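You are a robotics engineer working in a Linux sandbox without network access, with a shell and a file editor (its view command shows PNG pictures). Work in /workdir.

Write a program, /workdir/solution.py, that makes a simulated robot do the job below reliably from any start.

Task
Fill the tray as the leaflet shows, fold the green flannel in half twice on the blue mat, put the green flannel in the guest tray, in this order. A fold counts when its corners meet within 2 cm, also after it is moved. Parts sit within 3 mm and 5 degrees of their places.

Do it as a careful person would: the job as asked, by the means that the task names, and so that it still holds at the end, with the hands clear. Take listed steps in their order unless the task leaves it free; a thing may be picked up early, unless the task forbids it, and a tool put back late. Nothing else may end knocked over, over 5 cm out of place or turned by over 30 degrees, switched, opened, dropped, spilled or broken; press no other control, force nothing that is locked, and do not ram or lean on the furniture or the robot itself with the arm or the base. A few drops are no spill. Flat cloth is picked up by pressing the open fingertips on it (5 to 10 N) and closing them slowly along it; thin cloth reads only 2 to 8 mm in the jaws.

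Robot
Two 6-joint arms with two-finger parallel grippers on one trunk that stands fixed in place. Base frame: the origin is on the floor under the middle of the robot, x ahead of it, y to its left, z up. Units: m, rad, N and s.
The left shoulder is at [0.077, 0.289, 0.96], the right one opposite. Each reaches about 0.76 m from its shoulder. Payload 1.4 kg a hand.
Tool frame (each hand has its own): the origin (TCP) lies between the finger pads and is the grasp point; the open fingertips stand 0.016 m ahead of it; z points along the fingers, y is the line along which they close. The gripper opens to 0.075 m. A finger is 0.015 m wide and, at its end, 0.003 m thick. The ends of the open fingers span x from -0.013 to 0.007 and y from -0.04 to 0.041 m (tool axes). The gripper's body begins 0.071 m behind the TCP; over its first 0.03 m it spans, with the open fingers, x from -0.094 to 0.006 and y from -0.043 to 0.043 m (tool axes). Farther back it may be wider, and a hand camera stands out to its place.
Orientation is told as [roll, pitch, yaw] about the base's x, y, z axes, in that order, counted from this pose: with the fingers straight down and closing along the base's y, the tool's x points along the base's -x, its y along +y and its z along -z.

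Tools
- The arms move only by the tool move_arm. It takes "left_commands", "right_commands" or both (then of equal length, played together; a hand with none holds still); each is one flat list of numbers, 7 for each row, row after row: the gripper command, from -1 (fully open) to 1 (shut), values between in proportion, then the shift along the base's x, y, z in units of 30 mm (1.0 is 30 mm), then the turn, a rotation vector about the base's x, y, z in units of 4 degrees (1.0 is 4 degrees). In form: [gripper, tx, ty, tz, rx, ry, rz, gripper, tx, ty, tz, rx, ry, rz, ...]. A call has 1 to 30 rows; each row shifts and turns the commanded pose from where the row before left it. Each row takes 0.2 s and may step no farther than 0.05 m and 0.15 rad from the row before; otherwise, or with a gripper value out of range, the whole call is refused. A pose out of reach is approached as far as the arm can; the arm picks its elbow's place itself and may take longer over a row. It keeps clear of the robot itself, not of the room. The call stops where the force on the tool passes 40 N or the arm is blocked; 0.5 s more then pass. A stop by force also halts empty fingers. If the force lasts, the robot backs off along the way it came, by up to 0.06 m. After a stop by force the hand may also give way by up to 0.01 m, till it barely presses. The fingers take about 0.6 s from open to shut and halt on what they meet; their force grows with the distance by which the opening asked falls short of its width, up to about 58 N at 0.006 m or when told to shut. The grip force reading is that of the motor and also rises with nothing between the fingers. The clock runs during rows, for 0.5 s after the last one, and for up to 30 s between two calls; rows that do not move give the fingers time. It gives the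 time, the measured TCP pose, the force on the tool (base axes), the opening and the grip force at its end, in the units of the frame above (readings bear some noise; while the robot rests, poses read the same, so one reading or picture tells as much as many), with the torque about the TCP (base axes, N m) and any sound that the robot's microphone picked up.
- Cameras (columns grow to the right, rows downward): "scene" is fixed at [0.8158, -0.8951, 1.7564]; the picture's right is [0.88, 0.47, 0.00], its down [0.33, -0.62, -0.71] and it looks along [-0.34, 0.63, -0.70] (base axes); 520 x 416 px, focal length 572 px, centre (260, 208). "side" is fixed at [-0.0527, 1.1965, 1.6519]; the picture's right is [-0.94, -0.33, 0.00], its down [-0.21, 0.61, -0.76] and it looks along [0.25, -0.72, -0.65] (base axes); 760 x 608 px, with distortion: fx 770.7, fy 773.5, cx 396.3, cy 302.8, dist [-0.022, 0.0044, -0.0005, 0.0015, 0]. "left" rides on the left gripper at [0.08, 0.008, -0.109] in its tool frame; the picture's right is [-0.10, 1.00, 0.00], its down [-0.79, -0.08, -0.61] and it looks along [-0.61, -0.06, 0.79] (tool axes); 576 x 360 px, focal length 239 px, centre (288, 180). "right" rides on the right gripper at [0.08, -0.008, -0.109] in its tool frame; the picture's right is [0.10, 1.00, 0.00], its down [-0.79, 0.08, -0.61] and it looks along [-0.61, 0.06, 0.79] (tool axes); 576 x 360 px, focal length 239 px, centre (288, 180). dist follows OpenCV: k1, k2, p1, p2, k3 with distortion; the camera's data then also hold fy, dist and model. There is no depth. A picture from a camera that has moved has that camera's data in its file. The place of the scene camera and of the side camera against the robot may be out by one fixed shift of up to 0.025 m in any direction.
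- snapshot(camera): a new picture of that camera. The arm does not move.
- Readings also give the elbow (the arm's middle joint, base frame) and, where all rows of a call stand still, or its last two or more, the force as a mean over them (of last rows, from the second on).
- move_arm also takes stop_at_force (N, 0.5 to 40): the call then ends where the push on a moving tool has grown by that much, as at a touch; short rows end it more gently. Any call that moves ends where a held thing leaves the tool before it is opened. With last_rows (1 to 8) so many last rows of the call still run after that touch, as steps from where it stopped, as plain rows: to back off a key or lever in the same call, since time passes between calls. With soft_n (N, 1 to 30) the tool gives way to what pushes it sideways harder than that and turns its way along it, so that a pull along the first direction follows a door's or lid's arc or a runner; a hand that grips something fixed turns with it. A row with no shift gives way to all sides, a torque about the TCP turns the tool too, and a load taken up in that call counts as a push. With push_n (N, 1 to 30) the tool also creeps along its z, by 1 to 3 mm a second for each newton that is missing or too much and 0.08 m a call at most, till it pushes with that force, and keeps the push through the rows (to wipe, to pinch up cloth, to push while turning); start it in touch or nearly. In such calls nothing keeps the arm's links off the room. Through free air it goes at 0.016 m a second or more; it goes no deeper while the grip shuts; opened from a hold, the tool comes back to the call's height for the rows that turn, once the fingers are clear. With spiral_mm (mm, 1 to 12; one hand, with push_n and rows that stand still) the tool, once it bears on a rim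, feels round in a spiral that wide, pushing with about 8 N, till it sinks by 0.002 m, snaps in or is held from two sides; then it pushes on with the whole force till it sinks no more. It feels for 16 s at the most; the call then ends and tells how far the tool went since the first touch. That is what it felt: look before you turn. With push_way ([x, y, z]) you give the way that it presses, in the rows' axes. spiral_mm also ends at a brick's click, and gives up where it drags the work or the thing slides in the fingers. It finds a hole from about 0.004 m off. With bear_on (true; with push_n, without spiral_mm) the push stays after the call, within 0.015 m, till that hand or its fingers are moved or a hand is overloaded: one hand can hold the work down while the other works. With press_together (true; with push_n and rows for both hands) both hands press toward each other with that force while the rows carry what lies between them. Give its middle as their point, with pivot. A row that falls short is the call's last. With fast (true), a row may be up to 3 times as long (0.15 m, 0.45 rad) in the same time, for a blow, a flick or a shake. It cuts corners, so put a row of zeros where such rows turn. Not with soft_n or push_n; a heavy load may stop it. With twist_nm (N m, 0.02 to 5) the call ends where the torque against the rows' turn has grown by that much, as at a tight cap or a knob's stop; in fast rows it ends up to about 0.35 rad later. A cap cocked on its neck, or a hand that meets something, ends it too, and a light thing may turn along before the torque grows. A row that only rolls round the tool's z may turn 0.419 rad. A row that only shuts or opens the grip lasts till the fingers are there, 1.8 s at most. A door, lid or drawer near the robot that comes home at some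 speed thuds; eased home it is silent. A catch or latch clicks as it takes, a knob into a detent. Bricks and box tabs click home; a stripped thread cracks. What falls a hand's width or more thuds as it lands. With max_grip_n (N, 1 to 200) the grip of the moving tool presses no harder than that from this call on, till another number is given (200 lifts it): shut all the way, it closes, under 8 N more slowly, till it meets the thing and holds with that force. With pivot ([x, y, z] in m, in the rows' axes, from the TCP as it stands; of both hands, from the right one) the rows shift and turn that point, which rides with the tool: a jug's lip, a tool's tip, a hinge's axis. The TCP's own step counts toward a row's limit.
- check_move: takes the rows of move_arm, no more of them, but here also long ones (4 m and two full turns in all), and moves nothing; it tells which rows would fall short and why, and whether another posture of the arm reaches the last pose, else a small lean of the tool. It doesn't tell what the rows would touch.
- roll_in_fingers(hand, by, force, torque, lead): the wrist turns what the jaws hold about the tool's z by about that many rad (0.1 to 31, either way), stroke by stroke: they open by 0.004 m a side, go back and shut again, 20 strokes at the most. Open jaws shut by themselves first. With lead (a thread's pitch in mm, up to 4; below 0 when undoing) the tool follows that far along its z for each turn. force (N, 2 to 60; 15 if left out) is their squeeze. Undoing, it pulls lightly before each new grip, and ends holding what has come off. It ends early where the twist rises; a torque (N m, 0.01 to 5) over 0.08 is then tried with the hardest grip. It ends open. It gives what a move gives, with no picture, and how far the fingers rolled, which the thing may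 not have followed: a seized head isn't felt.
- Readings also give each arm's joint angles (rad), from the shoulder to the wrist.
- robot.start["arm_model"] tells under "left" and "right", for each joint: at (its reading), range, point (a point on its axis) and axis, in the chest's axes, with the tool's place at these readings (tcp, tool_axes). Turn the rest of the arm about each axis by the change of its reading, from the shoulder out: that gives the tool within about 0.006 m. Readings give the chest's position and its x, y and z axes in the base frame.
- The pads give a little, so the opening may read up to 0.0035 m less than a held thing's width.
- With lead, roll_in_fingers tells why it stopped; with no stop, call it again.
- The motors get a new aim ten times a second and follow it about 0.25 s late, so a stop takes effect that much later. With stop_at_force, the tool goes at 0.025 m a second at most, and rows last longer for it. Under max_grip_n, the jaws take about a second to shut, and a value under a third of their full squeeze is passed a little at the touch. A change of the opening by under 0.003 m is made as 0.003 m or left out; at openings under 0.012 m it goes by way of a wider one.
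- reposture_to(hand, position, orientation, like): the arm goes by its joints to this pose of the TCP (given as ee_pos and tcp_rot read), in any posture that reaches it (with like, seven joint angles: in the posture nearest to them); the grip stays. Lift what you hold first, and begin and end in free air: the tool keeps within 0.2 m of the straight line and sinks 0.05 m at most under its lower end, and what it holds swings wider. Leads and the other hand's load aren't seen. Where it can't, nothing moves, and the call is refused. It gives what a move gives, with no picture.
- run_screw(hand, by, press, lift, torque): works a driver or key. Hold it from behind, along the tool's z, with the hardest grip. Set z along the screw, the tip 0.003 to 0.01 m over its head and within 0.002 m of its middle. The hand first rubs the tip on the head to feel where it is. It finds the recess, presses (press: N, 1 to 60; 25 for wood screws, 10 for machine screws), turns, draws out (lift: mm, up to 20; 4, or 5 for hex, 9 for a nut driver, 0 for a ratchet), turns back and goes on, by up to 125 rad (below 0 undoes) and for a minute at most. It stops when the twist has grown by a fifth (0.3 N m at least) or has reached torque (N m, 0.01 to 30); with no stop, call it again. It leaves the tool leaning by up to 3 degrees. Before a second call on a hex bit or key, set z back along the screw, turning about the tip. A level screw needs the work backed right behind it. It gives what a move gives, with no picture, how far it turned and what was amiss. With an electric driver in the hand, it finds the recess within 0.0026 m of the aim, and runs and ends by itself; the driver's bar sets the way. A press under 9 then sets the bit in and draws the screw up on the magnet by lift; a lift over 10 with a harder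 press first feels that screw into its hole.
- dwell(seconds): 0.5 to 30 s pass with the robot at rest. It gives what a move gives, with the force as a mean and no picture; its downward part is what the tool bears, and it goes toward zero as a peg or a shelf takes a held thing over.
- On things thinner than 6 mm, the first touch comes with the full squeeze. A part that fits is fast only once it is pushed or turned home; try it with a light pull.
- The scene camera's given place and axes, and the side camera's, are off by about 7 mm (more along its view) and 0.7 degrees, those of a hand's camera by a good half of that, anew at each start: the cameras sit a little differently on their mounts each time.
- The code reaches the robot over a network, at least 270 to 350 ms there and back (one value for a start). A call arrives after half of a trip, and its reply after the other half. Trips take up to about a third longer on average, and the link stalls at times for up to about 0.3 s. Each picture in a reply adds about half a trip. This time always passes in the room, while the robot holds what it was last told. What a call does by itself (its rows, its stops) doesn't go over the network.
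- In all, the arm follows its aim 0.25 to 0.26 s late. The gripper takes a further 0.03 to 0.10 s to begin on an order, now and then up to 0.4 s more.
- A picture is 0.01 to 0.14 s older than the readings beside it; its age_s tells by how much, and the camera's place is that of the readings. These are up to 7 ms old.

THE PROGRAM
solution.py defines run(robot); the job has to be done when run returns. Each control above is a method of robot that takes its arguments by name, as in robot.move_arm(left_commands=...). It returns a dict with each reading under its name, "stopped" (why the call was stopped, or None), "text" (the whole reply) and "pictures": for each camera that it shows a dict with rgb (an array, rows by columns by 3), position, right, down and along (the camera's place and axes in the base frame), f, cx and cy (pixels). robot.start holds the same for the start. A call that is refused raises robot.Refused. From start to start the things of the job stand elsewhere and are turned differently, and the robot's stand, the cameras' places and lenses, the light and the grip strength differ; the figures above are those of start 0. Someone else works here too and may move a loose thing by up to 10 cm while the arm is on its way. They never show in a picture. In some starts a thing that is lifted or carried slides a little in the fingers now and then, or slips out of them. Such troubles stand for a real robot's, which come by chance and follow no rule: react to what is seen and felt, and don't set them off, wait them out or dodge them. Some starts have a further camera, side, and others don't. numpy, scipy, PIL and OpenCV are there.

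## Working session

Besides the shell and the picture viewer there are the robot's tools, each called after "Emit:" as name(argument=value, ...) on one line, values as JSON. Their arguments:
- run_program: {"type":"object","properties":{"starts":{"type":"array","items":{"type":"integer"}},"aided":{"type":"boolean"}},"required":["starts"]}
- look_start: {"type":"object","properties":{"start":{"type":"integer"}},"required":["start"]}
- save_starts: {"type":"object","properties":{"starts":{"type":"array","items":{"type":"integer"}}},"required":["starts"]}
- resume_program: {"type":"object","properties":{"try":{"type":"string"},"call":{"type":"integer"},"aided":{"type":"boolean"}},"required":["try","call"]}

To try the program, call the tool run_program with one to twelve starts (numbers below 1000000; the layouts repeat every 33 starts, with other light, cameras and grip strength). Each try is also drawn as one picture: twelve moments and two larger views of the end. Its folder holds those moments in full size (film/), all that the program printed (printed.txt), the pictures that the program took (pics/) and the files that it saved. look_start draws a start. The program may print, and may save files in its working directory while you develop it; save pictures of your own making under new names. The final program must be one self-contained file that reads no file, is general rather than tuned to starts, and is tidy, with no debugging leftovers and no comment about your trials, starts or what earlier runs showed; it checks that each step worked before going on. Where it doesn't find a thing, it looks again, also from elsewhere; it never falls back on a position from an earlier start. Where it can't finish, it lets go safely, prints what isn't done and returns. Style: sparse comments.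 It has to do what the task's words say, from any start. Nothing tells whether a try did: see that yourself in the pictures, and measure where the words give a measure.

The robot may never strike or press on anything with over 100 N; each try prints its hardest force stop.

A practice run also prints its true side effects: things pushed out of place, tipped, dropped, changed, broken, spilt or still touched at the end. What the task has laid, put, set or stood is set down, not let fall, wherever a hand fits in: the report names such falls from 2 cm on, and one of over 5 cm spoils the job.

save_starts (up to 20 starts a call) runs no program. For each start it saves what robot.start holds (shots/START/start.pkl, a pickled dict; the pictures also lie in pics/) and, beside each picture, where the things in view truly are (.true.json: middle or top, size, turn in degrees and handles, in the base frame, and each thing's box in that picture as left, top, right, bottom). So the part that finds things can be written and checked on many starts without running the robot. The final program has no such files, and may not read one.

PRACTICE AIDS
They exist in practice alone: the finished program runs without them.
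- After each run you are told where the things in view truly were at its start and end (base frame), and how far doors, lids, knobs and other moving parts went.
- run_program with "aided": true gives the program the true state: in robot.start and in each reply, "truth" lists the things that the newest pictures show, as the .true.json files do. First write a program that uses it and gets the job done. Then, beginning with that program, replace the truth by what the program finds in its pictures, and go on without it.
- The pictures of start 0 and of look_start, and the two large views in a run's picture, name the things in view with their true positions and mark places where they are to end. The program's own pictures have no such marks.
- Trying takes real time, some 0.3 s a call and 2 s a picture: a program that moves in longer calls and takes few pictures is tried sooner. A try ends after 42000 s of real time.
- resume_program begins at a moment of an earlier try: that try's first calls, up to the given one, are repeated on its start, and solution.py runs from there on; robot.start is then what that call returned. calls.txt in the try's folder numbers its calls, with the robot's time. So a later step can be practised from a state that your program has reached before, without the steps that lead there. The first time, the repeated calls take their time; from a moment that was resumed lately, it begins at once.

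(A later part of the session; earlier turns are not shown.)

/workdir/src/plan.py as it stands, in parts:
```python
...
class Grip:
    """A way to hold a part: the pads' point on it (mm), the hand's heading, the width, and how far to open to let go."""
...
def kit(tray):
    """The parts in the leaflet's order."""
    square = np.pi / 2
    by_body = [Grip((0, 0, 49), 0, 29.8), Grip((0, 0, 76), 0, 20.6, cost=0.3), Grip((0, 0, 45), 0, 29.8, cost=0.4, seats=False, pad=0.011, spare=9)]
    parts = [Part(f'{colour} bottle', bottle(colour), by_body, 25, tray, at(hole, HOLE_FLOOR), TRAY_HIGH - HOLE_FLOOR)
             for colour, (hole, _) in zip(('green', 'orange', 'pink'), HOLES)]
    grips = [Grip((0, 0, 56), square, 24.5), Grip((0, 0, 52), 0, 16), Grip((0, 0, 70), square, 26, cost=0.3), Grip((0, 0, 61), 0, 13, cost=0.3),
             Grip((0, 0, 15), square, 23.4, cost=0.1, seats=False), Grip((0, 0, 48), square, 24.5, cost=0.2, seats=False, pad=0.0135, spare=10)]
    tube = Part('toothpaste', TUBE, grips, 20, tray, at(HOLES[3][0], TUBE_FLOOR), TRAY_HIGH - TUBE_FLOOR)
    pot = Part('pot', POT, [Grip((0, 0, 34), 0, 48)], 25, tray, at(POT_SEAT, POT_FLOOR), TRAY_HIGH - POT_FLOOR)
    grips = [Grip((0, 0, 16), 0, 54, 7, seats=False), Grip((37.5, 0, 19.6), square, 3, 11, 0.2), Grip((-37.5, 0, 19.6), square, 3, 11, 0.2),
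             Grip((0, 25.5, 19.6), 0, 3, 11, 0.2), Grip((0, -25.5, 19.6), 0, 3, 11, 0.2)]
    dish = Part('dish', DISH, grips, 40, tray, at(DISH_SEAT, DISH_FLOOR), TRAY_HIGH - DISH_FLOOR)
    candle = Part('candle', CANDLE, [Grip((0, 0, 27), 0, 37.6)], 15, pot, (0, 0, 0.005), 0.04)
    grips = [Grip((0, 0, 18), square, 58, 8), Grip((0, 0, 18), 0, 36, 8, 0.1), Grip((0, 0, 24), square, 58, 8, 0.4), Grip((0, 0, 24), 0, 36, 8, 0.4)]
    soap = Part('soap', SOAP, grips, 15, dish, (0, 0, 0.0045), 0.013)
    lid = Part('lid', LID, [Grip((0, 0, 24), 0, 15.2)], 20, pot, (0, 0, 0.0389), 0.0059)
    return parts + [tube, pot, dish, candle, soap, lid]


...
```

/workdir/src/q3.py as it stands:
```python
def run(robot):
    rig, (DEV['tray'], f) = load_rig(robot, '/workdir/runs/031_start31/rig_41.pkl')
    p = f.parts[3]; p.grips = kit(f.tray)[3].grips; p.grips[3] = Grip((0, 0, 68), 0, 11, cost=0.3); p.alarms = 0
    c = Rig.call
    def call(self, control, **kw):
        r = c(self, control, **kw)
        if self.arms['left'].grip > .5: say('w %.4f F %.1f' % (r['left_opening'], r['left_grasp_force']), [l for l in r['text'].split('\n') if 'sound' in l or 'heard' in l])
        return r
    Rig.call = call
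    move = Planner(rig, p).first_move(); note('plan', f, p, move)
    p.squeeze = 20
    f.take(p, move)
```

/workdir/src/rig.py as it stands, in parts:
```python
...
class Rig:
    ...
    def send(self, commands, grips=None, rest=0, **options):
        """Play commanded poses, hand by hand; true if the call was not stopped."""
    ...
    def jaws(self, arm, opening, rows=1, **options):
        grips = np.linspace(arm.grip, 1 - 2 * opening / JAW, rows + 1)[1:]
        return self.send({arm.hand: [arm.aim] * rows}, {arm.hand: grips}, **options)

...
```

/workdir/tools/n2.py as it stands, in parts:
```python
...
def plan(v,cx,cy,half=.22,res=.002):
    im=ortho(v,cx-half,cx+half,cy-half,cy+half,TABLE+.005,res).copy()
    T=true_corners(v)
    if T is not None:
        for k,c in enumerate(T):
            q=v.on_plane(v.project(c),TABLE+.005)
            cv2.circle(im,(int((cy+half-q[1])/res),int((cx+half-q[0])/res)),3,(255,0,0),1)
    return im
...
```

Emit:
resume_program(try="031_start31", call=130)

```text
start 31: the program ran to its end; ended at 256 s after 0 calls; force stops 0; side effects: guest paste broken; picture: runs/033_start31/film.png
truly, at the start (base frame, m): green mini bottle middle [0.588, -0.173, 0.781], turned -10.0 degrees; orange mini bottle middle [0.545, -0.077, 0.781], turned 97.0 degrees; pink mini bottle middle [0.664, -0.101, 0.781], turned 84.0 degrees; mini toothpaste middle [0.676, 0.07, 0.782], turned 18.0 degrees; teal dish middle [0.339, -0.072, 0.749], turned -15.0 degrees; lilac soap middle [0.489, -0.175, 0.751], turned 145.0 degrees; china pot middle [0.479, -0.091, 0.762], turned -15.0 degrees; red votive candle middle [0.599, -0.119, 0.754], turned -83.0 degrees; bamboo lid middle [0.319, -0.154, 0.753], turned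 -102.0 degrees; green flannel middle [0.427, 0.426, 0.763], its own corners [[0.511, 0.504, 0.744], [0.443, 0.394, 0.743], [0.493, 0.394, 0.751], [0.313, 0.527, 0.743]], 24% lying open; blue mat top [0.48, 0.525, 0.74], turned 90.0 degrees; guest tray top [0.398, 0.1, 0.748], turned -90.0 degrees; guest tray middle [0.455, 0.1, 0.754], turned -90.0 degrees
truly, at the end (base frame, m): green mini bottle middle [0.588, -0.173, 0.781], turned -10.0 degrees; orange mini bottle middle [0.545, -0.077, 0.781], turned 97.0 degrees; pink mini bottle middle [0.664, -0.101, 0.781], turned 84.0 degrees; mini toothpaste middle [0.594, 0.024, 0.794], turned -90.0 degrees; teal dish middle [0.339, -0.072, 0.749], turned -15.0 degrees; lilac soap middle [0.489, -0.175, 0.751], turned 145.0 degrees; china pot middle [0.479, -0.091, 0.762], turned -15.0 degrees; red votive candle middle [0.599, -0.119, 0.754], turned -83.0 degrees; bamboo lid middle [0.319, -0.154, 0.753], turned -102.0 degrees; green flannel middle [0.427, 0.426, 0.763], its own corners [[0.511, 0.504, 0.744], [0.443, 0.394, 0.743], [0.493, 0.394, 0.751], [0.313, 0.527, 0.743]], 24% lying open; blue mat top [0.48, 0.525, 0.74], turned 90.0 degrees; guest tray top [0.398, 0.1, 0.748], turned -90.0 degrees; guest tray middle [0.455, 0.1, 0.754], turned -90.0 degrees; leaflet middle [0.808, 0.032, 0.873], turned -90.0 degrees; folded pink t-shirt middle [0.445, 0.911, 0.79], turned -90.0 degrees
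```

Emit:
resume_program(try="031_start31", call=96)

```text
start 31: the program ran to its end; ended at 199 s after 0 calls; force stops 0; side effects: none; picture: runs/034_start31/film.png
truly, at the start (base frame, m): green mini bottle middle [0.588, -0.173, 0.781], turned -10.0 degrees; orange mini bottle middle [0.545, -0.077, 0.781], turned 97.0 degrees; pink mini bottle middle [0.664, -0.101, 0.781], turned 84.0 degrees; mini toothpaste middle [0.676, 0.07, 0.782], turned 18.0 degrees; teal dish middle [0.339, -0.072, 0.749], turned -15.0 degrees; lilac soap middle [0.489, -0.175, 0.751], turned 145.0 degrees; china pot middle [0.479, -0.091, 0.762], turned -15.0 degrees; red votive candle middle [0.599, -0.119, 0.754], turned -83.0 degrees; bamboo lid middle [0.319, -0.154, 0.753], turned -102.0 degrees; green flannel middle [0.427, 0.426, 0.763], its own corners [[0.511, 0.504, 0.744], [0.443, 0.394, 0.743], [0.493, 0.394, 0.751], [0.313, 0.527, 0.743]], 24% lying open; blue mat top [0.48, 0.525, 0.74], turned 90.0 degrees; guest tray top [0.398, 0.1, 0.748], turned -90.0 degrees; guest tray middle [0.455, 0.1, 0.754], turned -90.0 degrees
truly, at the end (base frame, m): green mini bottle middle [0.588, -0.173, 0.781], turned -10.0 degrees; orange mini bottle middle [0.545, -0.077, 0.781], turned 97.0 degrees; pink mini bottle middle [0.664, -0.101, 0.781], turned 84.0 degrees; mini toothpaste middle [0.419, 0.1, 0.79], turned -1.0 degrees; teal dish middle [0.339, -0.072, 0.749], turned -15.0 degrees; lilac soap middle [0.489, -0.175, 0.751], turned 145.0 degrees; china pot middle [0.479, -0.091, 0.762], turned -15.0 degrees; red votive candle middle [0.599, -0.119, 0.754], turned -83.0 degrees; bamboo lid middle [0.319, -0.154, 0.753], turned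 -102.0 degrees; green flannel middle [0.427, 0.426, 0.763], its own corners [[0.511, 0.504, 0.744], [0.443, 0.394, 0.743], [0.493, 0.394, 0.751], [0.313, 0.527, 0.743]], 24% lying open; blue mat top [0.48, 0.525, 0.74], turned 90.0 degrees; guest tray top [0.398, 0.1, 0.748], turned -90.0 degrees; folded pink t-shirt middle [0.445, 0.911, 0.79], turned -90.0 degrees
```

Emit:
resume_program(try="031_start31", call=111)

```text
start 31: the program ran to its end; ended at 222 s after 0 calls; force stops 0; side effects: guest paste is still touched; picture: runs/035_start31/film.png
truly, at the start (base frame, m): green mini bottle middle [0.588, -0.173, 0.781], turned -10.0 degrees; orange mini bottle middle [0.545, -0.077, 0.781], turned 97.0 degrees; pink mini bottle middle [0.664, -0.101, 0.781], turned 84.0 degrees; mini toothpaste middle [0.676, 0.07, 0.782], turned 18.0 degrees; teal dish middle [0.339, -0.072, 0.749], turned -15.0 degrees; lilac soap middle [0.489, -0.175, 0.751], turned 145.0 degrees; china pot middle [0.479, -0.091, 0.762], turned -15.0 degrees; red votive candle middle [0.599, -0.119, 0.754], turned -83.0 degrees; bamboo lid middle [0.319, -0.154, 0.753], turned -102.0 degrees; green flannel middle [0.427, 0.426, 0.763], its own corners [[0.511, 0.504, 0.744], [0.443, 0.394, 0.743], [0.493, 0.394, 0.751], [0.313, 0.527, 0.743]], 24% lying open; blue mat top [0.48, 0.525, 0.74], turned 90.0 degrees; guest tray top [0.398, 0.1, 0.748], turned -90.0 degrees; guest tray middle [0.455, 0.1, 0.754], turned -90.0 degrees
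truly, at the end (base frame, m): green mini bottle middle [0.588, -0.173, 0.781], turned -10.0 degrees; orange mini bottle middle [0.545, -0.077, 0.781], turned 97.0 degrees; pink mini bottle middle [0.664, -0.101, 0.781], turned 84.0 degrees; mini toothpaste middle [0.416, 0.098, 0.813], turned 0.0 degrees; teal dish middle [0.339, -0.072, 0.749], turned -15.0 degrees; lilac soap middle [0.489, -0.175, 0.751], turned 145.0 degrees; china pot middle [0.479, -0.091, 0.762], turned -15.0 degrees; red votive candle middle [0.599, -0.119, 0.754], turned -83.0 degrees; bamboo lid middle [0.319, -0.154, 0.753], turned -102.0 degrees; green flannel middle [0.427, 0.426, 0.763], its own corners [[0.511, 0.504, 0.744], [0.443, 0.394, 0.743], [0.493, 0.394, 0.751], [0.313, 0.527, 0.743]], 24% lying open; blue mat top [0.48, 0.525, 0.74], turned 90.0 degrees; guest tray top [0.398, 0.1, 0.748], turned -90.0 degrees; guest tray middle [0.455, 0.1, 0.754], turned -90.0 degrees; leaflet middle [0.808, 0.032, 0.873], turned -90.0 degrees; folded pink t-shirt middle [0.445, 0.911, 0.79], turned -90.0 degrees
```

```bash
cd /workdir && grep "^\[1[0-2][0-9] " runs/031_start31/say.txt | cut -c1-150; grep -h "shut toothpaste" runs/0{28,29,30,31}*/say.txt | awk '{print $NF}' | tr '\n' ' '
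```

```text
[101 208s] refit toothpaste m0.71 c0.98 s0.8 err(-0,-1,1)0
[104 212s] refit toothpaste m0.71 c0.97 s1.0 err(0,0,0)0
[105 214s] close in toothpaste (-0.2,1.7,0.9|0.2,-0.2,-0.0)
[106 216s] close in toothpaste (0.7,0.7,0.7|0.2,-0.2,-0.2)
[108 220s] shut toothpaste -2.1
[109 220s] gripped toothpaste m0.44 c0.94 s0.6 err(1,0,0)-1
[111 222s] held toothpaste m0.45 c0.97 s0.6 err(1,1,0)-1 tilt1/1 [0.45 (-0.0,0.0,0.0|0.0,0.0,0.0); 0.45 (-0.0,0.1,-0.0|0.1,0.0,-0.0); 0.53 (-0.1,0.7,-
[113 228s] held toothpaste m0.52 c0.96 s0.6 err(0,-2,1)-0 [0.52 (0.0,-0.0,-0.1|0.0,-0.0,-0.0); 0.52 (0.1,-0.0,-0.1|0.0,-0.1,-0.0); 0.53 (0.2,0.0,-0.3|
[117 233s] held toothpaste m0.47 c0.81 s0.6 err(1,-1,1)-0 tilt1/0 [0.47 (-0.0,-0.1,-0.1|0.0,0.0,0.0); 0.48 (-0.3,-0.1,-0.0|-0.0,0.3,0.0); 0.49 (-0.2,-
[118 235s] over toothpaste 24.0 (0.6,0.9,2.1|0.2,-0.2,0.2)
[119 236s] over toothpaste 21.0 (-0.6,-0.2,-0.1|0.2,-0.1,0.1)
[120 238s] over toothpaste 19.0 (0.3,1.5,2.8|0.1,-0.3,0.1)
[121 239s] over toothpaste 18.0 (0.1,1.7,3.4|0.2,-0.1,-0.1)
[122 240s] over toothpaste 18.0 (1.2,0.3,2.7|0.2,-0.1,-0.3)
[123 242s] over toothpaste 18.0 (0.1,-0.8,-2.1|-0.1,0.0,0.1)
[124 243s] in toothpaste 13.0 (-0.8,-1.1,-5.3|-0.3,0.2,0.1) 0.6
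[125 245s] in toothpaste 7.0 (-0.1,-1.5,-1.6|-0.2,0.1,0.1) 2.1
[126 247s] in toothpaste 0.0 (-0.8,0.8,-0.5|-0.2,0.2,0.1) 2.5
[126 247s] letting go toothpaste (0.7,-0.8,0.5|0.2,-0.2,-0.1)
-3.5 -4.1 -3.9 -1.8 -0.7 -2.1 -1.6 -0.6 -1.3 -1.8 -2.0 -1.7 -0.2 -1.5 -1.3 -2.0 -1.8 -0.9 -1.7 -2.2 -2.2 -1.4 -1.4 -1.9 -1.8 -1.4 -2.1 -2.1 -2.2 -4.2 -2.5 -2.1 -1.6 -1.7 -2.0 
```

Emit:
resume_program(try="031_start31", call=126)

```text
start 31: the program ran to its end; ended at 247 s after 0 calls; force stops 0; side effects: guest paste is still touched; picture: runs/036_start31/film.png
truly, at the start (base frame, m): green mini bottle middle [0.588, -0.173, 0.781], turned -10.0 degrees; orange mini bottle middle [0.545, -0.077, 0.781], turned 97.0 degrees; pink mini bottle middle [0.664, -0.101, 0.781], turned 84.0 degrees; mini toothpaste middle [0.676, 0.07, 0.782], turned 18.0 degrees; teal dish middle [0.339, -0.072, 0.749], turned -15.0 degrees; lilac soap middle [0.489, -0.175, 0.751], turned 145.0 degrees; china pot middle [0.479, -0.091, 0.762], turned -15.0 degrees; red votive candle middle [0.599, -0.119, 0.754], turned -83.0 degrees; bamboo lid middle [0.319, -0.154, 0.753], turned -102.0 degrees; green flannel middle [0.427, 0.426, 0.763], its own corners [[0.511, 0.504, 0.744], [0.443, 0.394, 0.743], [0.493, 0.394, 0.751], [0.313, 0.527, 0.743]], 24% lying open; blue mat top [0.48, 0.525, 0.74], turned 90.0 degrees; guest tray top [0.398, 0.1, 0.748], turned -90.0 degrees; guest tray middle [0.455, 0.1, 0.754], turned -90.0 degrees
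truly, at the end (base frame, m): green mini bottle middle [0.588, -0.173, 0.781], turned -10.0 degrees; orange mini bottle middle [0.545, -0.077, 0.781], turned 97.0 degrees; pink mini bottle middle [0.664, -0.101, 0.781], turned 84.0 degrees; mini toothpaste middle [0.594, 0.023, 0.794], turned -90.0 degrees; teal dish middle [0.339, -0.072, 0.749], turned -15.0 degrees; lilac soap middle [0.489, -0.175, 0.751], turned 145.0 degrees; china pot middle [0.479, -0.091, 0.762], turned -15.0 degrees; red votive candle middle [0.599, -0.119, 0.754], turned -83.0 degrees; bamboo lid middle [0.319, -0.154, 0.753], turned -102.0 degrees; green flannel middle [0.427, 0.426, 0.763], its own corners [[0.511, 0.504, 0.744], [0.443, 0.394, 0.743], [0.493, 0.394, 0.751], [0.313, 0.527, 0.743]], 24% lying open; blue mat top [0.48, 0.525, 0.74], turned 90.0 degrees; guest tray top [0.398, 0.1, 0.748], turned -90.0 degrees; guest tray middle [0.455, 0.1, 0.754], turned -90.0 degrees; leaflet middle [0.808, 0.032, 0.873], turned -90.0 degrees; folded pink t-shirt middle [0.445, 0.911, 0.79], turned -90.0 degrees
```

Emit:
resume_program(try="031_start31", call=128)

```text
start 31: the program ran to its end; ended at 250 s after 0 calls; force stops 0; side effects: guest paste broken; picture: runs/037_start31/film.png
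truly, at the start (base frame, m): green mini bottle middle [0.588, -0.173, 0.781], turned -10.0 degrees; orange mini bottle middle [0.545, -0.077, 0.781], turned 97.0 degrees; pink mini bottle middle [0.664, -0.101, 0.781], turned 84.0 degrees; mini toothpaste middle [0.676, 0.07, 0.782], turned 18.0 degrees; teal dish middle [0.339, -0.072, 0.749], turned -15.0 degrees; lilac soap middle [0.489, -0.175, 0.751], turned 145.0 degrees; china pot middle [0.479, -0.091, 0.762], turned -15.0 degrees; red votive candle middle [0.599, -0.119, 0.754], turned -83.0 degrees; bamboo lid middle [0.319, -0.154, 0.753], turned -102.0 degrees; green flannel middle [0.427, 0.426, 0.763], its own corners [[0.511, 0.504, 0.744], [0.443, 0.394, 0.743], [0.493, 0.394, 0.751], [0.313, 0.527, 0.743]], 24% lying open; blue mat top [0.48, 0.525, 0.74], turned 90.0 degrees; guest tray top [0.398, 0.1, 0.748], turned -90.0 degrees; guest tray middle [0.455, 0.1, 0.754], turned -90.0 degrees
truly, at the end (base frame, m): green mini bottle middle [0.588, -0.173, 0.781], turned -10.0 degrees; orange mini bottle middle [0.545, -0.077, 0.781], turned 97.0 degrees; pink mini bottle middle [0.664, -0.101, 0.781], turned 84.0 degrees; mini toothpaste middle [0.594, 0.024, 0.794], turned -90.0 degrees; teal dish middle [0.339, -0.072, 0.749], turned -15.0 degrees; lilac soap middle [0.489, -0.175, 0.751], turned 145.0 degrees; china pot middle [0.479, -0.091, 0.762], turned -15.0 degrees; red votive candle middle [0.599, -0.119, 0.754], turned -83.0 degrees; bamboo lid middle [0.319, -0.154, 0.753], turned -102.0 degrees; green flannel middle [0.427, 0.426, 0.763], its own corners [[0.511, 0.504, 0.744], [0.443, 0.394, 0.743], [0.493, 0.394, 0.751], [0.313, 0.527, 0.743]], 24% lying open; blue mat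 top [0.48, 0.525, 0.74], turned 90.0 degrees; guest tray middle [0.455, 0.1, 0.754], turned -90.0 degrees; leaflet middle [0.808, 0.032, 0.873], turned -90.0 degrees; folded pink t-shirt middle [0.445, 0.911, 0.79], turned -90.0 degrees
```

```bash
cd /workdir && cat > solution.py <<'E'
def run(robot):
    w = robot.start['right_opening']
    rows = []
    for o in (w + 0.0037, w + 0.0073, w + 0.011):
        rows += [1 - 2 * o / 0.075, 0, 0, 0, 0, 0, 0]
    r = robot.move_arm(right_commands=rows)
    print(w, r['right_opening'])
    r = robot.move_arm(right_commands=rows[-7:] * 2)
    print(r['right_opening'])
E
```

```text
(no output)
```

Emit:
resume_program(try="031_start31", call=126)

```text
start 31: the program ran to its end; ended at 249 s after 2 calls; force stops 0; side effects: none; picture: runs/038_start31/film.png
truly, at the start (base frame, m): green mini bottle middle [0.588, -0.173, 0.781], turned -10.0 degrees; orange mini bottle middle [0.545, -0.077, 0.781], turned 97.0 degrees; pink mini bottle middle [0.664, -0.101, 0.781], turned 84.0 degrees; mini toothpaste middle [0.676, 0.07, 0.782], turned 18.0 degrees; teal dish middle [0.339, -0.072, 0.749], turned -15.0 degrees; lilac soap middle [0.489, -0.175, 0.751], turned 145.0 degrees; china pot middle [0.479, -0.091, 0.762], turned -15.0 degrees; red votive candle middle [0.599, -0.119, 0.754], turned -83.0 degrees; bamboo lid middle [0.319, -0.154, 0.753], turned -102.0 degrees; green flannel middle [0.427, 0.426, 0.763], its own corners [[0.511, 0.504, 0.744], [0.443, 0.394, 0.743], [0.493, 0.394, 0.751], [0.313, 0.527, 0.743]], 24% lying open; blue mat top [0.48, 0.525, 0.74], turned 90.0 degrees; guest tray top [0.398, 0.1, 0.748], turned -90.0 degrees; guest tray middle [0.455, 0.1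, 0.754], turned -90.0 degrees
truly, at the end (base frame, m): green mini bottle middle [0.588, -0.173, 0.781], turned -10.0 degrees; orange mini bottle middle [0.545, -0.077, 0.781], turned 97.0 degrees; pink mini bottle middle [0.664, -0.101, 0.781], turned 84.0 degrees; mini toothpaste middle [0.594, 0.023, 0.794], turned -90.0 degrees; teal dish middle [0.339, -0.072, 0.749], turned -15.0 degrees; lilac soap middle [0.489, -0.175, 0.751], turned 145.0 degrees; china pot middle [0.479, -0.091, 0.762], turned -15.0 degrees; red votive candle middle [0.599, -0.119, 0.754], turned -83.0 degrees; bamboo lid middle [0.319, -0.154, 0.753], turned -102.0 degrees; green flannel middle [0.427, 0.426, 0.763], its own corners [[0.511, 0.504, 0.744], [0.443, 0.394, 0.743], [0.493, 0.394, 0.751], [0.313, 0.527, 0.743]], 24% lying open; blue mat top [0.48, 0.525, 0.74], turned 90.0 degrees; guest tray middle [0.455, 0.1, 0.754], turned -90.0 degrees; leaflet middle [0.808, 0.032, 0.873], turned -90.0 degrees; folded pink t-shirt middle [0.445, 0.911, 0.79], turned -90.0 degrees
0.0224 0.0337
0.0337
```

```bash
cd /workdir && python3 - <<'E'
import re
p='src/rig.py'; s=open(p).read()
s=s.replace("""        grips = np.linspace(arm.grip, 1 - 2 * opening / JAW, rows + 1)[1:]
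        return self.send({arm.hand: [arm.aim] * rows}, {arm.hand: grips}, **options)""","""        widths = np.linspace(arm.opening, opening, rows + 1)[1:]
        return self.send({arm.hand: [arm.aim] * rows}, {arm.hand: 1 - 2 * widths / JAW}, **options)""")
open(p,'w').write(s)
p='src/plan.py'; s=open(p).read()
s=s.replace("Grip((0, 0, 61), 0, 13, cost=0.3)","Grip((0, 0, 68), 0, 11, cost=0.3)")
open(p,'w').write(s)
E
cat tools/c1.py; cat tools/vw.py; cat tools/env.py; grep -h "F1 T-B\|F2 T\|F3 T\|closeup" runs/024_start*/say.txt | cut -c1-170 | head -80
```

```text
from vw import *
def tcorners(v,s):
    t=[t for t in v.truth if t['name']=='green flannel'][0]; T=truth(s); tray=np.array(T['blue mat']['top'])-[.025,.425,0]
    w=v.world[0]; return np.array([rz(w[2])@(np.array(c)-at(tray,0))+at(w,0) for c in t['own_corners']])
def crop(v,c,half,size,gain=True):
    u=v.project(c); s=2*half*v.focal[0]/v.local(c)[2]/size
    M=np.array([[s,0,u[0]-s*size/2],[0,s,u[1]-s*size/2]])
    im=cv2.warpAffine(v.rgb,M,(size,size),flags=cv2.WARP_INVERSE_MAP|cv2.INTER_CUBIC)
    if gain: im=np.clip(im*(150/np.percentile(im[...,1],70)),0,255).astype(np.uint8)
    return im,(lambda uv:(uv-M[:,2])/s)
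if __name__=='__main__':
    ims=[];lab=[]; half=float(sys.argv[1])
    for a in sys.argv[2:]:
        run,s,ns=a.split(':')
        for v in views(f'{run}_start{s}',[int(n) for n in ns.split(',')]):
            C=tcorners(v,int(s)); im,f=crop(v,np.median(C,0),half,400)
            for u,col in zip(f(v.project(C)),((255,0,0),(255,255,0),(0,255,255),(255,0,255))): cv2.circle(im,tuple(np.round(u).astype(int)),2,col,-1)
            ims.append(im[::-1,::-1]); lab.append(f'{s}:{v.n}')
    sheet(ims,min(5,len(ims)),'../v/a.png',1,lab)
from env import *
use('kin','cam','world')
def views(run,ns=None):
    out=[]
    with open((glob.glob(f'/workdir/runs/{run}/views.pkl') or glob.glob(f'/workdir/runs/{run}*/views.pkl'))[0],'rb') as f:
        while True:
            try: d=pickle.load(f)
            except EOFError: break
            if ns is not None and d['n'] not in ns: continue
            v=object.__new__(View); v.__dict__.update(d); v.maps={}; v.rgb=cv2.imdecode(d['png'],1)
            v.colour = v.rgb.astype(np.float32) + 4
            v.light = v.colour[..., 0] + v.colour[..., 1]
            v.blue = (v.colour[..., 2] - v.colour[..., 0]) / (1.5 * np.percentile(v.colour[::4, ::4], 75))
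            v.free = np.ones(v.rgb.shape[:2], np.uint8)
            logs=np.log(cv2.GaussianBlur(v.colour,(0,0),0.8)); v.hues=(logs[...,1:2]-logs[...,::2]-getattr(v,'cast',0)).astype(np.float32)
            if hasattr(v,'mount'): v.mask_gripper(v.mount,v.opening)
            out.append(v)
    return out
def tile(v,w=400,h=260):
    im=v.rgb
    if v.camera in('scene','side'):
        t=[t for t in v.truth or [] if t['name']=='green flannel']
        c=v.project(np.array(t[0]['centre']) if t else np.array([.38,.33,.8]))
        s=0.5*v.focal[0]/norm(v.pose[0]-[.38,.33,.8])/h*1.1
        return cv2.warpAffine(im,np.array([[s,0,c[0]-s*w/2],[0,s,c[1]-s*h/2]]),(w,h),flags=cv2.WARP_INVERSE_MAP|cv2.INTER_CUBIC)
    return cv2.resize(im,(w,round(w*360/576)),interpolation=cv2.INTER_AREA)
if __name__=='__main__':
    V=views(sys.argv[1],[int(n) for n in sys.argv[2].split(',') if n] if ',' in sys.argv[2] else range(int(sys.argv[2]),int(sys.argv[3])+1))
    if ',' in sys.argv[2]: ns=[int(n) for n in sys.argv[2].split(',') if n]; V=[v for v in V if v.n in ns]
    else:
        lo,hi=int(sys.argv[2]),int(sys.argv[3])
        cams=sys.argv[4].split(',') if len(sys.argv)>4 else None
        V=[v for v in V if lo<=v.n<=hi and (cams is None or v.camera in cams)]
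    V=V[:24]
    sheet([tile(v) for v in V],min(4,len(V)),'/workdir/v/a.png',1,[f'{v.n} {v.camera}' for v in V]); print([v.n for v in V])
import sys; sys.path[:0]=['/workdir/tools']
from sheet import *
def use(*names):
    g=sys._getframe(1).f_globals
    for n in names: exec(compile(open(f'/workdir/src/{n}.py').read(),f'/workdir/src/{n}.py','exec'),g)
np.set_printoptions(precision=4,suppress=True,linewidth=170)
def ortho(v,x0,x1,y0,y1,z,res,img=None):
    xs=np.arange(x1,x0,-res); ys=np.arange(y1,y0,-res)
    P=np.stack(np.broadcast_arrays(xs[:,None],ys[None],z),-1)
    uv=v.project(P).astype(np.float32)
    return cv2.remap(v.rgb if img is None else img,uv,None,cv2.INTER_CUBIC)
[100 272s] F1 T-B (9,3,7) T'-B' (-6,-15,5) B moved ((3,-4),(1,-2))
[119 318s] F2 T,B',T' ((5,1),(6,5),(2,1)) z (3,9,23,16) max 8
[121 322s] closeup F2 121
[124 333s] closeup F2 124
[141 375s] F3 T,B',T' ((-1,3),(-5,5),(-2,0)) z (11,17,30,24) max 7
[143 381s] closeup F3 143
[146 391s] closeup F3 146
[300 845s] F1 T-B (22,-7,17) T'-B' (-11,-18,2) B moved ((-20,-0),(3,0))
[319 896s] F2 T,B',T' ((24,-9),(10,8),(2,10)) z (3,18,23,9) max 29
[321 901s] closeup F2 321
[324 911s] closeup F2 324
[341 968s] F3 T,B',T' ((15,-9),(9,3),(9,0)) z (11,21,35,26) max 17
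[343 974s] closeup F3 343
[346 984s] closeup F3 346
[103 279s] F1 T-B (11,6,12) T'-B' (-2,-16,5) B moved ((-1,-4),(-5,-0))
[122 332s] F2 T,B',T' ((11,5),(6,16),(7,11)) z (5,11,39,33) max 17
[124 337s] closeup F2 124
[127 348s] closeup F2 127
[145 393s] F3 T,B',T' ((9,-20),(0,4),(8,-9)) z (11,16,28,26) max 26
[147 398s] closeup F3 147
[150 409s] closeup F3 150
[102 260s] F1 T-B (13,-3,22) T'-B' (-6,-18,11) B moved ((-8,-1),(1,-1))
[121 307s] F2 T,B',T' ((13,-2),(10,5),(65,22)) z (3,24,34,14) max 69
[123 311s] closeup F2 123
[126 321s] closeup F2 126
[143 369s] F3 T,B',T' ((-17,-22),(-17,-23),(-16,-29)) z (10,16,31,20) max 33
[118 338s] F1 T-B (11,3,20) T'-B' (-5,-20,6) B moved ((-2,-2),(-0,2))
[137 390s] F2 T,B',T' ((8,4),(6,13),(5,6)) z (3,10,39,33) max 14
[139 395s] closeup F2 139
[142 406s] closeup F2 142
[159 447s] F3 T,B',T' ((-72,-57),(-67,-83),(-64,-64)) z (26,16,11,11) max 107
[161 452s] closeup F3 161
[164 463s] closeup F3 164
[126 333s] F1 T-B (-3,9,9) T'-B' (0,-7,11) B moved ((-1,-5),(-2,-2))
[145 380s] F2 T,B',T' ((-2,10),(4,16),(8,-3)) z (3,11,28,20) max 19
[147 384s] closeup F2 147
[150 395s] closeup F2 150
[167 434s] F3 T,B',T' ((-5,-4),(-11,5),(5,-16)) z (11,18,33,25) max 26
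[169 440s] closeup F3 169
[172 450s] closeup F3 172
[157 423s] F1 T-B (17,-8,6) T'-B' (-5,-17,14) B moved ((-1,1),(1,2))
[176 475s] F2 T,B',T' ((15,-7),(9,12),(9,4)) z (3,9,42,13) max 20
[178 480s] closeup F2 178
[181 490s] closeup F2 181
[198 536s] F3 T,B',T' ((10,-7),(22,9),(14,3)) z (11,18,39,23) max 24
[200 541s] closeup F3 200
[203 551s] closeup F3 203
[110 298s] F1 T-B (7,2,11) T'-B' (-6,-13,2) B moved ((2,-1),(7,1))
[129 353s] F2 T,B',T' ((7,-1),(9,99),(4,87)) z (3,11,25,18) max 100
[131 358s] closeup F2 131
[134 368s] closeup F2 134
[151 422s] F3 T,B',T' ((-26,-41),(-44,-30),(-44,-45)) z (10,11,34,32) max 63
[153 427s] closeup F3 153
[156 438s] closeup F3 156
[142 414s] F1 T-B (23,-3,6) T'-B' (17,-14,7) B moved ((-2,-5),(-1,-1))
[161 467s] F2 T,B',T' ((21,-6),(6,5),(24,1)) z (3,9,28,27) max 24
[163 471s] closeup F2 163
[166 482s] closeup F2 166
[184 525s] F3 T,B',T' ((10,-30),(9,-103),(12,-82)) z (15,11,11,11) max 103
[186 530s] closeup F3 186
[189 540s] closeup F3 189
[359 1077s] F1 T-B (25,1,8) T'-B' (3,-17,-1) B moved ((8,-4),(5,-6))
[378 1130s] F2 T,B',T' ((24,0),(5,22),(-3,22)) z (3,8,19,13) max 35
[380 1135s] closeup F2 380
[383 1145s] closeup F2 383
[400 1197s] F3 T,B',T' ((21,-23),(10,4),(4,10)) z (11,14,25,22) max 37
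[402 1202s] closeup F3 402
[405 1212s] closeup F3 405
```

```bash
cd /workdir/tools && grep -l "F1 T-B" ../runs/024_start*/say.txt; for f in ../runs/024_start*/say.txt; do echo $f $(grep closeup $f | awk '{print $NF}'); done; python3 c1.py 0.11 024:0:121,124,143,146
```

```text
../runs/024_start0/say.txt
../runs/024_start10/say.txt
../runs/024_start15/say.txt
../runs/024_start18/say.txt
../runs/024_start2/say.txt
../runs/024_start31/say.txt
../runs/024_start4/say.txt
../runs/024_start5/say.txt
../runs/024_start0/say.txt 121 124 143 146 321 324 343 346
../runs/024_start10/say.txt 124 127 147 150
../runs/024_start15/say.txt 123 126
../runs/024_start18/say.txt 139 142 161 164
../runs/024_start2/say.txt 147 150 169 172
../runs/024_start31/say.txt 178 181 200 203
../runs/024_start4/say.txt 131 134 153 156
../runs/024_start5/say.txt 163 166 186 189 380 383 402 405
```

```bash
cd /workdir/tools && python3 c1.py 0.11 024:0:121,124,143,146,321 024:15:123,126 024:18:139,142,161 024:31:178,181,200,203 024:5:163
```

```text
(no output)
```

View /workdir/v/a.png

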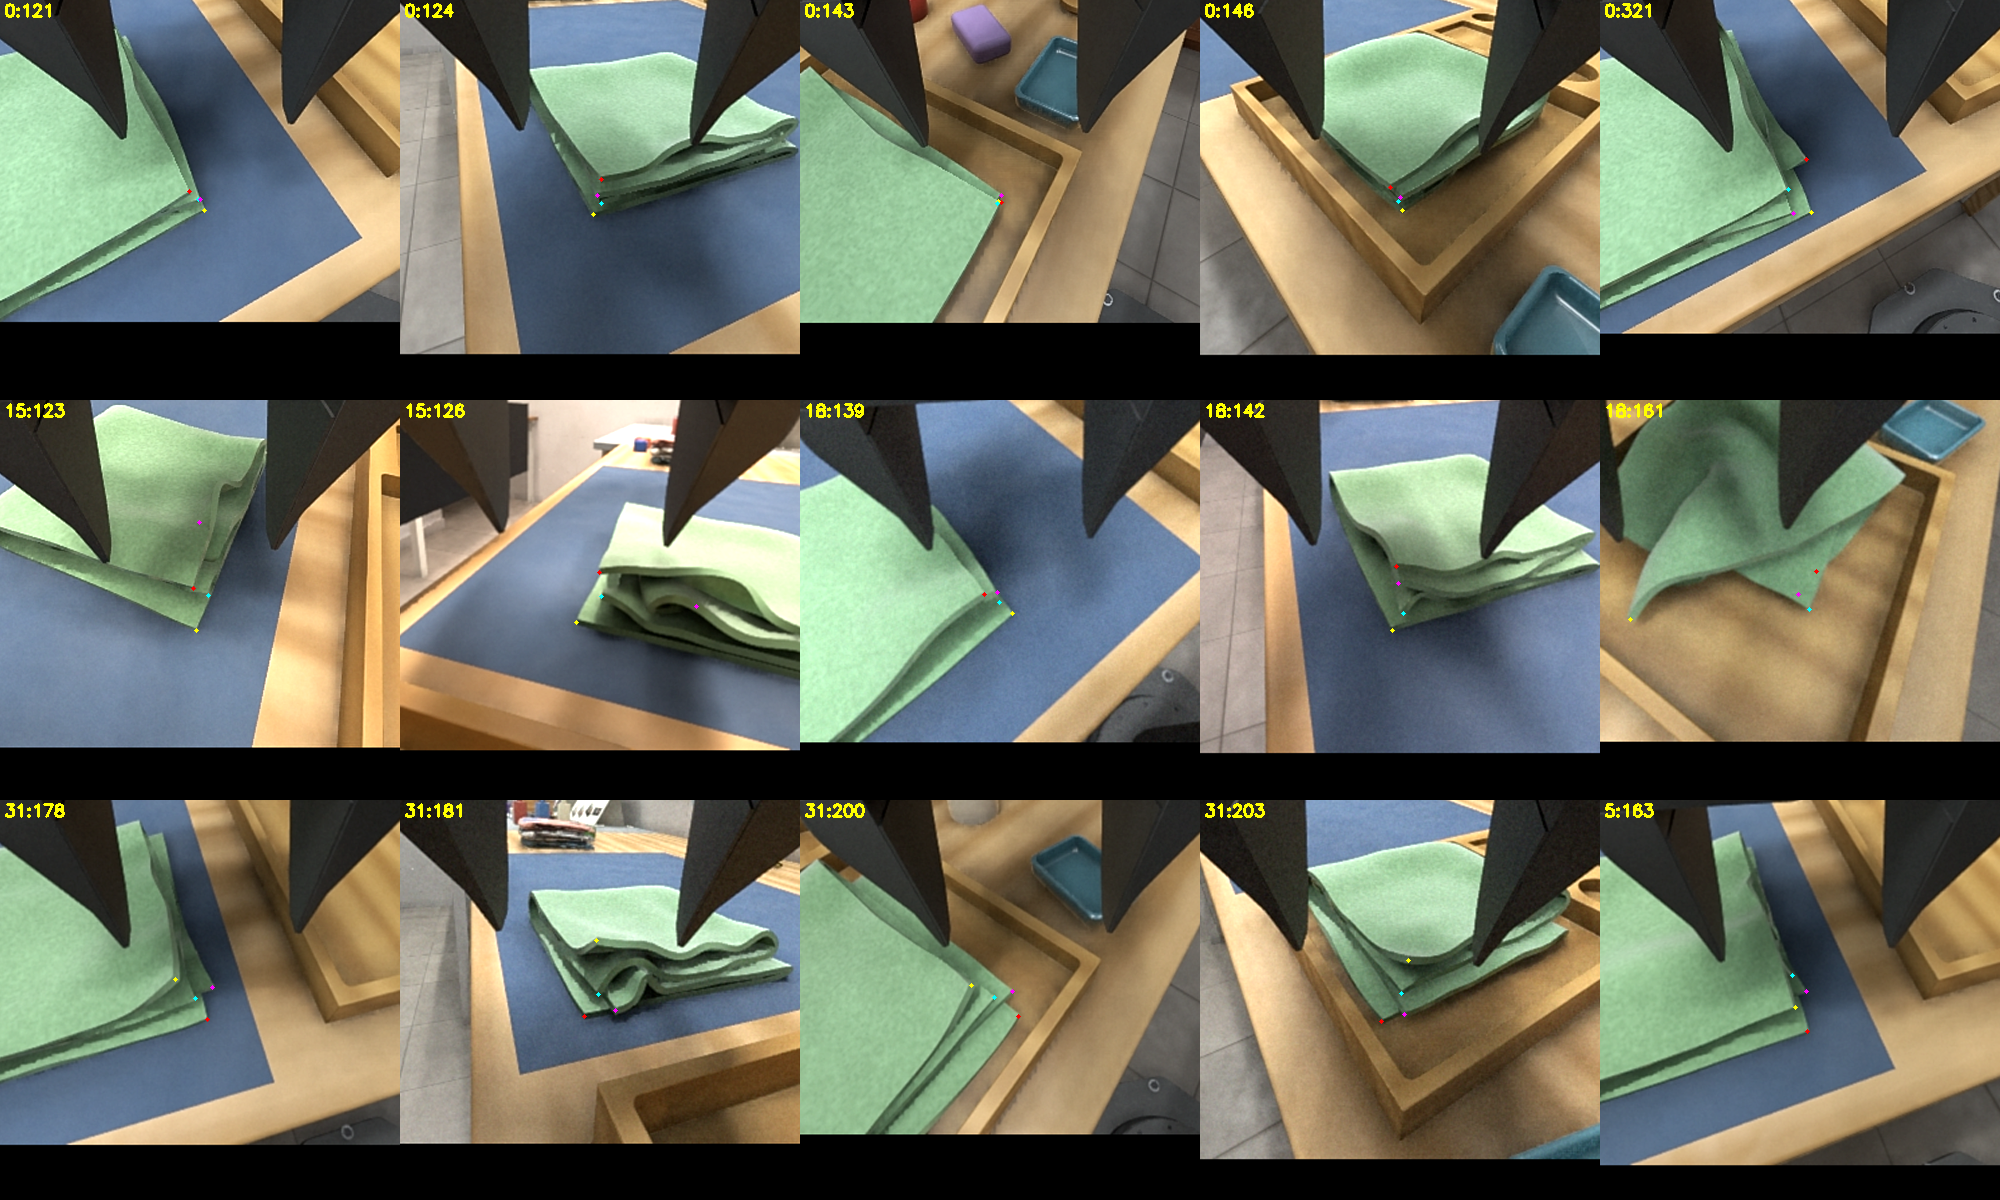

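```bash
cd /workdir; for s in 0 10 15 18 2 31 4 5; do echo == $s; grep -h "TUNE\|F2 T\|F3 T\|spine taken\|over bay\|end taken" runs/024_start$s/say.txt | sed -E 's/^\[([0-9]+) [^]]*\]/\1/' | cut -c1-190 | tail -n 12; done | head -70
```

```text
== 0
74 TUNE {'sh2': 0.026, 'sh3': 0.0, 'flip': 1.0}
106 end taken | T ((330,522,15),(320,216,3),(329,218,10),(321,512,23)) open 0.48 | l 0 (-49,38,1) w6.7
119 F2 T,B',T' ((5,1),(6,5),(2,1)) z (3,9,23,16) max 8
131 spine taken | T ((323,240,23),(318,235,3),(323,237,9),(320,237,16)) open 0.22 | l 0 (-69,-103,3) w13.2
134 over bay | T ((326,-122,90),(333,-99,54),(329,-104,70),(327,-118,80)) open 0.12 | l 0 (-73,-43,-85) w13.0
141 F3 T,B',T' ((-1,3),(-5,5),(-2,0)) z (11,17,30,24) max 7
273 TUNE {'sh2': 0.026, 'sh3': 0.0, 'flip': 1.0}
306 end taken | T ((302,213,20),(280,220,3),(309,528,10),(286,504,33)) open 0.47 | l 2 (-42,39,-3) w5.7
319 F2 T,B',T' ((24,-9),(10,8),(2,10)) z (3,18,23,9) max 29
331 spine taken | T ((308,226,18),(283,234,3),(294,243,25),(285,244,12)) open 0.22 | l 2 (-68,-101,5) w11.5
334 over bay | T ((341,-89,45),(339,-55,25),(336,-105,75),(333,-96,64)) open 0.11 | l 2 (-61,-26,-98) w11.2
341 F3 T,B',T' ((15,-9),(9,3),(9,0)) z (11,21,35,26) max 17
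== 10
75 TUNE {'sh2': 0.026, 'sh3': 0.0, 'flip': 1.0}
109 end taken | T ((261,502,20),(272,196,6),(282,201,14),(259,470,53)) open 0.48 | l 0 (-54,32,6) w9.5
122 F2 T,B',T' ((11,5),(6,16),(7,11)) z (5,11,39,33) max 17
135 spine taken | T ((275,232,38),(266,213,6),(276,219,12),(274,226,33)) open 0.23 | l 0 (-64,-108,19) w10.3
138 over bay | T ((281,-109,82),(284,-50,32),(292,-87,41),(285,-98,65)) open 0.09 | l 0 (-69,-30,-94) w10.2
145 F3 T,B',T' ((9,-20),(0,4),(8,-9)) z (11,16,28,26) max 26
== 15
74 TUNE {'sh2': 0.026, 'sh3': 0.0, 'flip': 1.0}
108 end taken | T ((291,597,11),(257,287,3),(269,284,22),(271,576,36)) open 0.48 | l 0 (-44,44,-3) w6.8
121 F2 T,B',T' ((13,-2),(10,5),(65,22)) z (3,24,34,14) max 69
133 spine taken | T ((265,313,32),(255,309,3),(268,307,24),(321,327,14)) open 0.22 | l 3 (-20,-85,-6) w12.2
136 over bay | T ((226,-25,89),(239,54,39),(234,21,65),(271,17,87)) open 0.11 | l 3 (-29,4,-94) w12.2
143 F3 T,B',T' ((-17,-22),(-17,-23),(-16,-29)) z (10,16,31,20) max 33
== 18
90 TUNE {'sh2': 0.0, 'sh3': 0.03, 'flip': -1.0}
124 end taken | T ((276,484,14),(270,172,3),(281,176,19),(264,463,41)) open 0.48 | l 0 (-52,33,0) w6.0
137 F2 T,B',T' ((8,4),(6,13),(5,6)) z (3,10,39,33) max 14
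149 spine taken | T ((270,186,30),(266,178,3),(270,181,9),(271,181,23)) open 0.22 | l 0 (-70,-94,10) w13.0
152 over bay | T ((281,-46,86),(332,23,46),(287,-18,69),(287,-42,72)) open 0.12 | l 0 (-69,-25,-95) w13.0
159 F3 T,B',T' ((-72,-57),(-67,-83),(-64,-64)) z (26,16,11,11) max 107
== 2
100 TUNE {'sh2': 0.0, 'sh3': 0.03, 'flip': 1.0}
132 end taken | T ((285,179,12),(287,480,21),(295,481,5),(288,170,3)) open 0.47 | l 2 (-49,31,-12) w7.7
145 F2 T,B',T' ((-2,10),(4,16),(8,-3)) z (3,11,28,20) max 19
157 spine taken | T ((282,195,11),(292,181,18),(287,199,26),(285,186,3)) open 0.21 | l 2 (-70,-94,3) w11.5
160 over bay | T ((293,-139,57),(304,-145,52),(294,-163,80),(298,-118,22)) open 0.1 | l 2 (-57,-35,-95) w11.2
167 F3 T,B',T' ((-5,-4),(-11,5),(5,-16)) z (11,18,33,25) max 26
== 31
131 TUNE {'sh2': 0.0, 'sh3': 0.03, 'flip': 1.0}
163 end taken | T ((310,266,3),(320,576,4),(305,560,41),(325,259,9)) open 0.47 | l 1 (-45,29,-9) w7.1
176 F2 T,B',T' ((15,-7),(9,12),(9,4)) z (3,9,42,13) max 20
188 spine taken | T ((310,271,3),(321,281,42),(319,274,13),(325,263,9)) open 0.21 | l 1 (-59,-95,20) w10.5
191 over bay | T ((328,27,45),(344,-33,90),(334,-15,77),(330,6,58)) open 0.1 | l 1 (-58,-42,-91) w10.2
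198 F3 T,B',T' ((10,-7),(22,9),(14,3)) z (11,18,39,23) max 24
== 4
80 TUNE {'sh2': 0.0, 'sh3': 0.0, 'flip': 1.0}
116 end taken | T ((330,479,9),(316,166,3),(323,166,12),(313,466,29)) open 0.48 | l 0 (-32,34,-4) w7.2
129 F2 T,B',T' ((7,-1),(9,99),(4,87)) z (3,11,25,18) max 100
141 spine taken | T ((320,377,22),(307,275,3),(314,275,11),(312,364,17)) open 0.3 | l 0 (-37,-79,2) w9.7
144 over bay | T ((343,-196,120),(369,-87,11),(345,-131,11),(344,-183,91)) open 0.16 | l 0 (-61,-21,-55) w9.4
151 F3 T,B',T' ((-26,-41),(-44,-30),(-44,-45)) z (10,11,34,32) max 63
376 TUNE {'sh2': 0.026, 'sh3': 0.03, 'flip': 1.0}
== 5
116 TUNE {'sh2': 0.0, 'sh3': 0.0, 'flip': -1.0}
148 end taken | T ((362,233,3),(385,544,6),(385,529,32),(384,229,9)) open 0.46 | l 2 (-42,21,18) w6.9
161 F2 T,B',T' ((21,-6),(6,5),(24,1)) z (3,9,28,27) max 24
174 spine taken | T ((360,255,3),(373,263,33),(388,257,22),(381,250,8)) open 0.21 | l 2 (-47,-106,7) w10.8
177 over bay | T ((406,178,30),(395,100,79),(399,124,72),(399,139,54)) open 0.11 | l 2 (-60,-16,-101) w10.6
184 F3 T,B',T' ((10,-30),(9,-103),(12,-82)) z (15,11,11,11) max 103
329 TUNE {'sh2': 0.0, 'sh3': 0.03, 'flip': 1.0}
365 end taken | T ((374,512,12),(376,526,8),(383,209,3),(408,211,11)) open 0.49 | l 0 (-52,12,4) w6.7
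378 F2 T,B',T' ((24,0),(5,22),(-3,22)) z (3,8,19,13) max 35
390 spine taken | T ((380,237,10),(388,237,18),(381,216,3),(405,215,8)) open 0.23 | l 1 (-55,-94,2) w9.7
393 over bay | T ((404,-48,69),(410,-50,74),(432,-13,19),(426,-37,30)) open 0.11 | l 1 (-54,-27,-96) w9.5
400 F3 T,B',T' ((21,-23),(10,4),(4,10)) z (11,14,25,22) max 37
```

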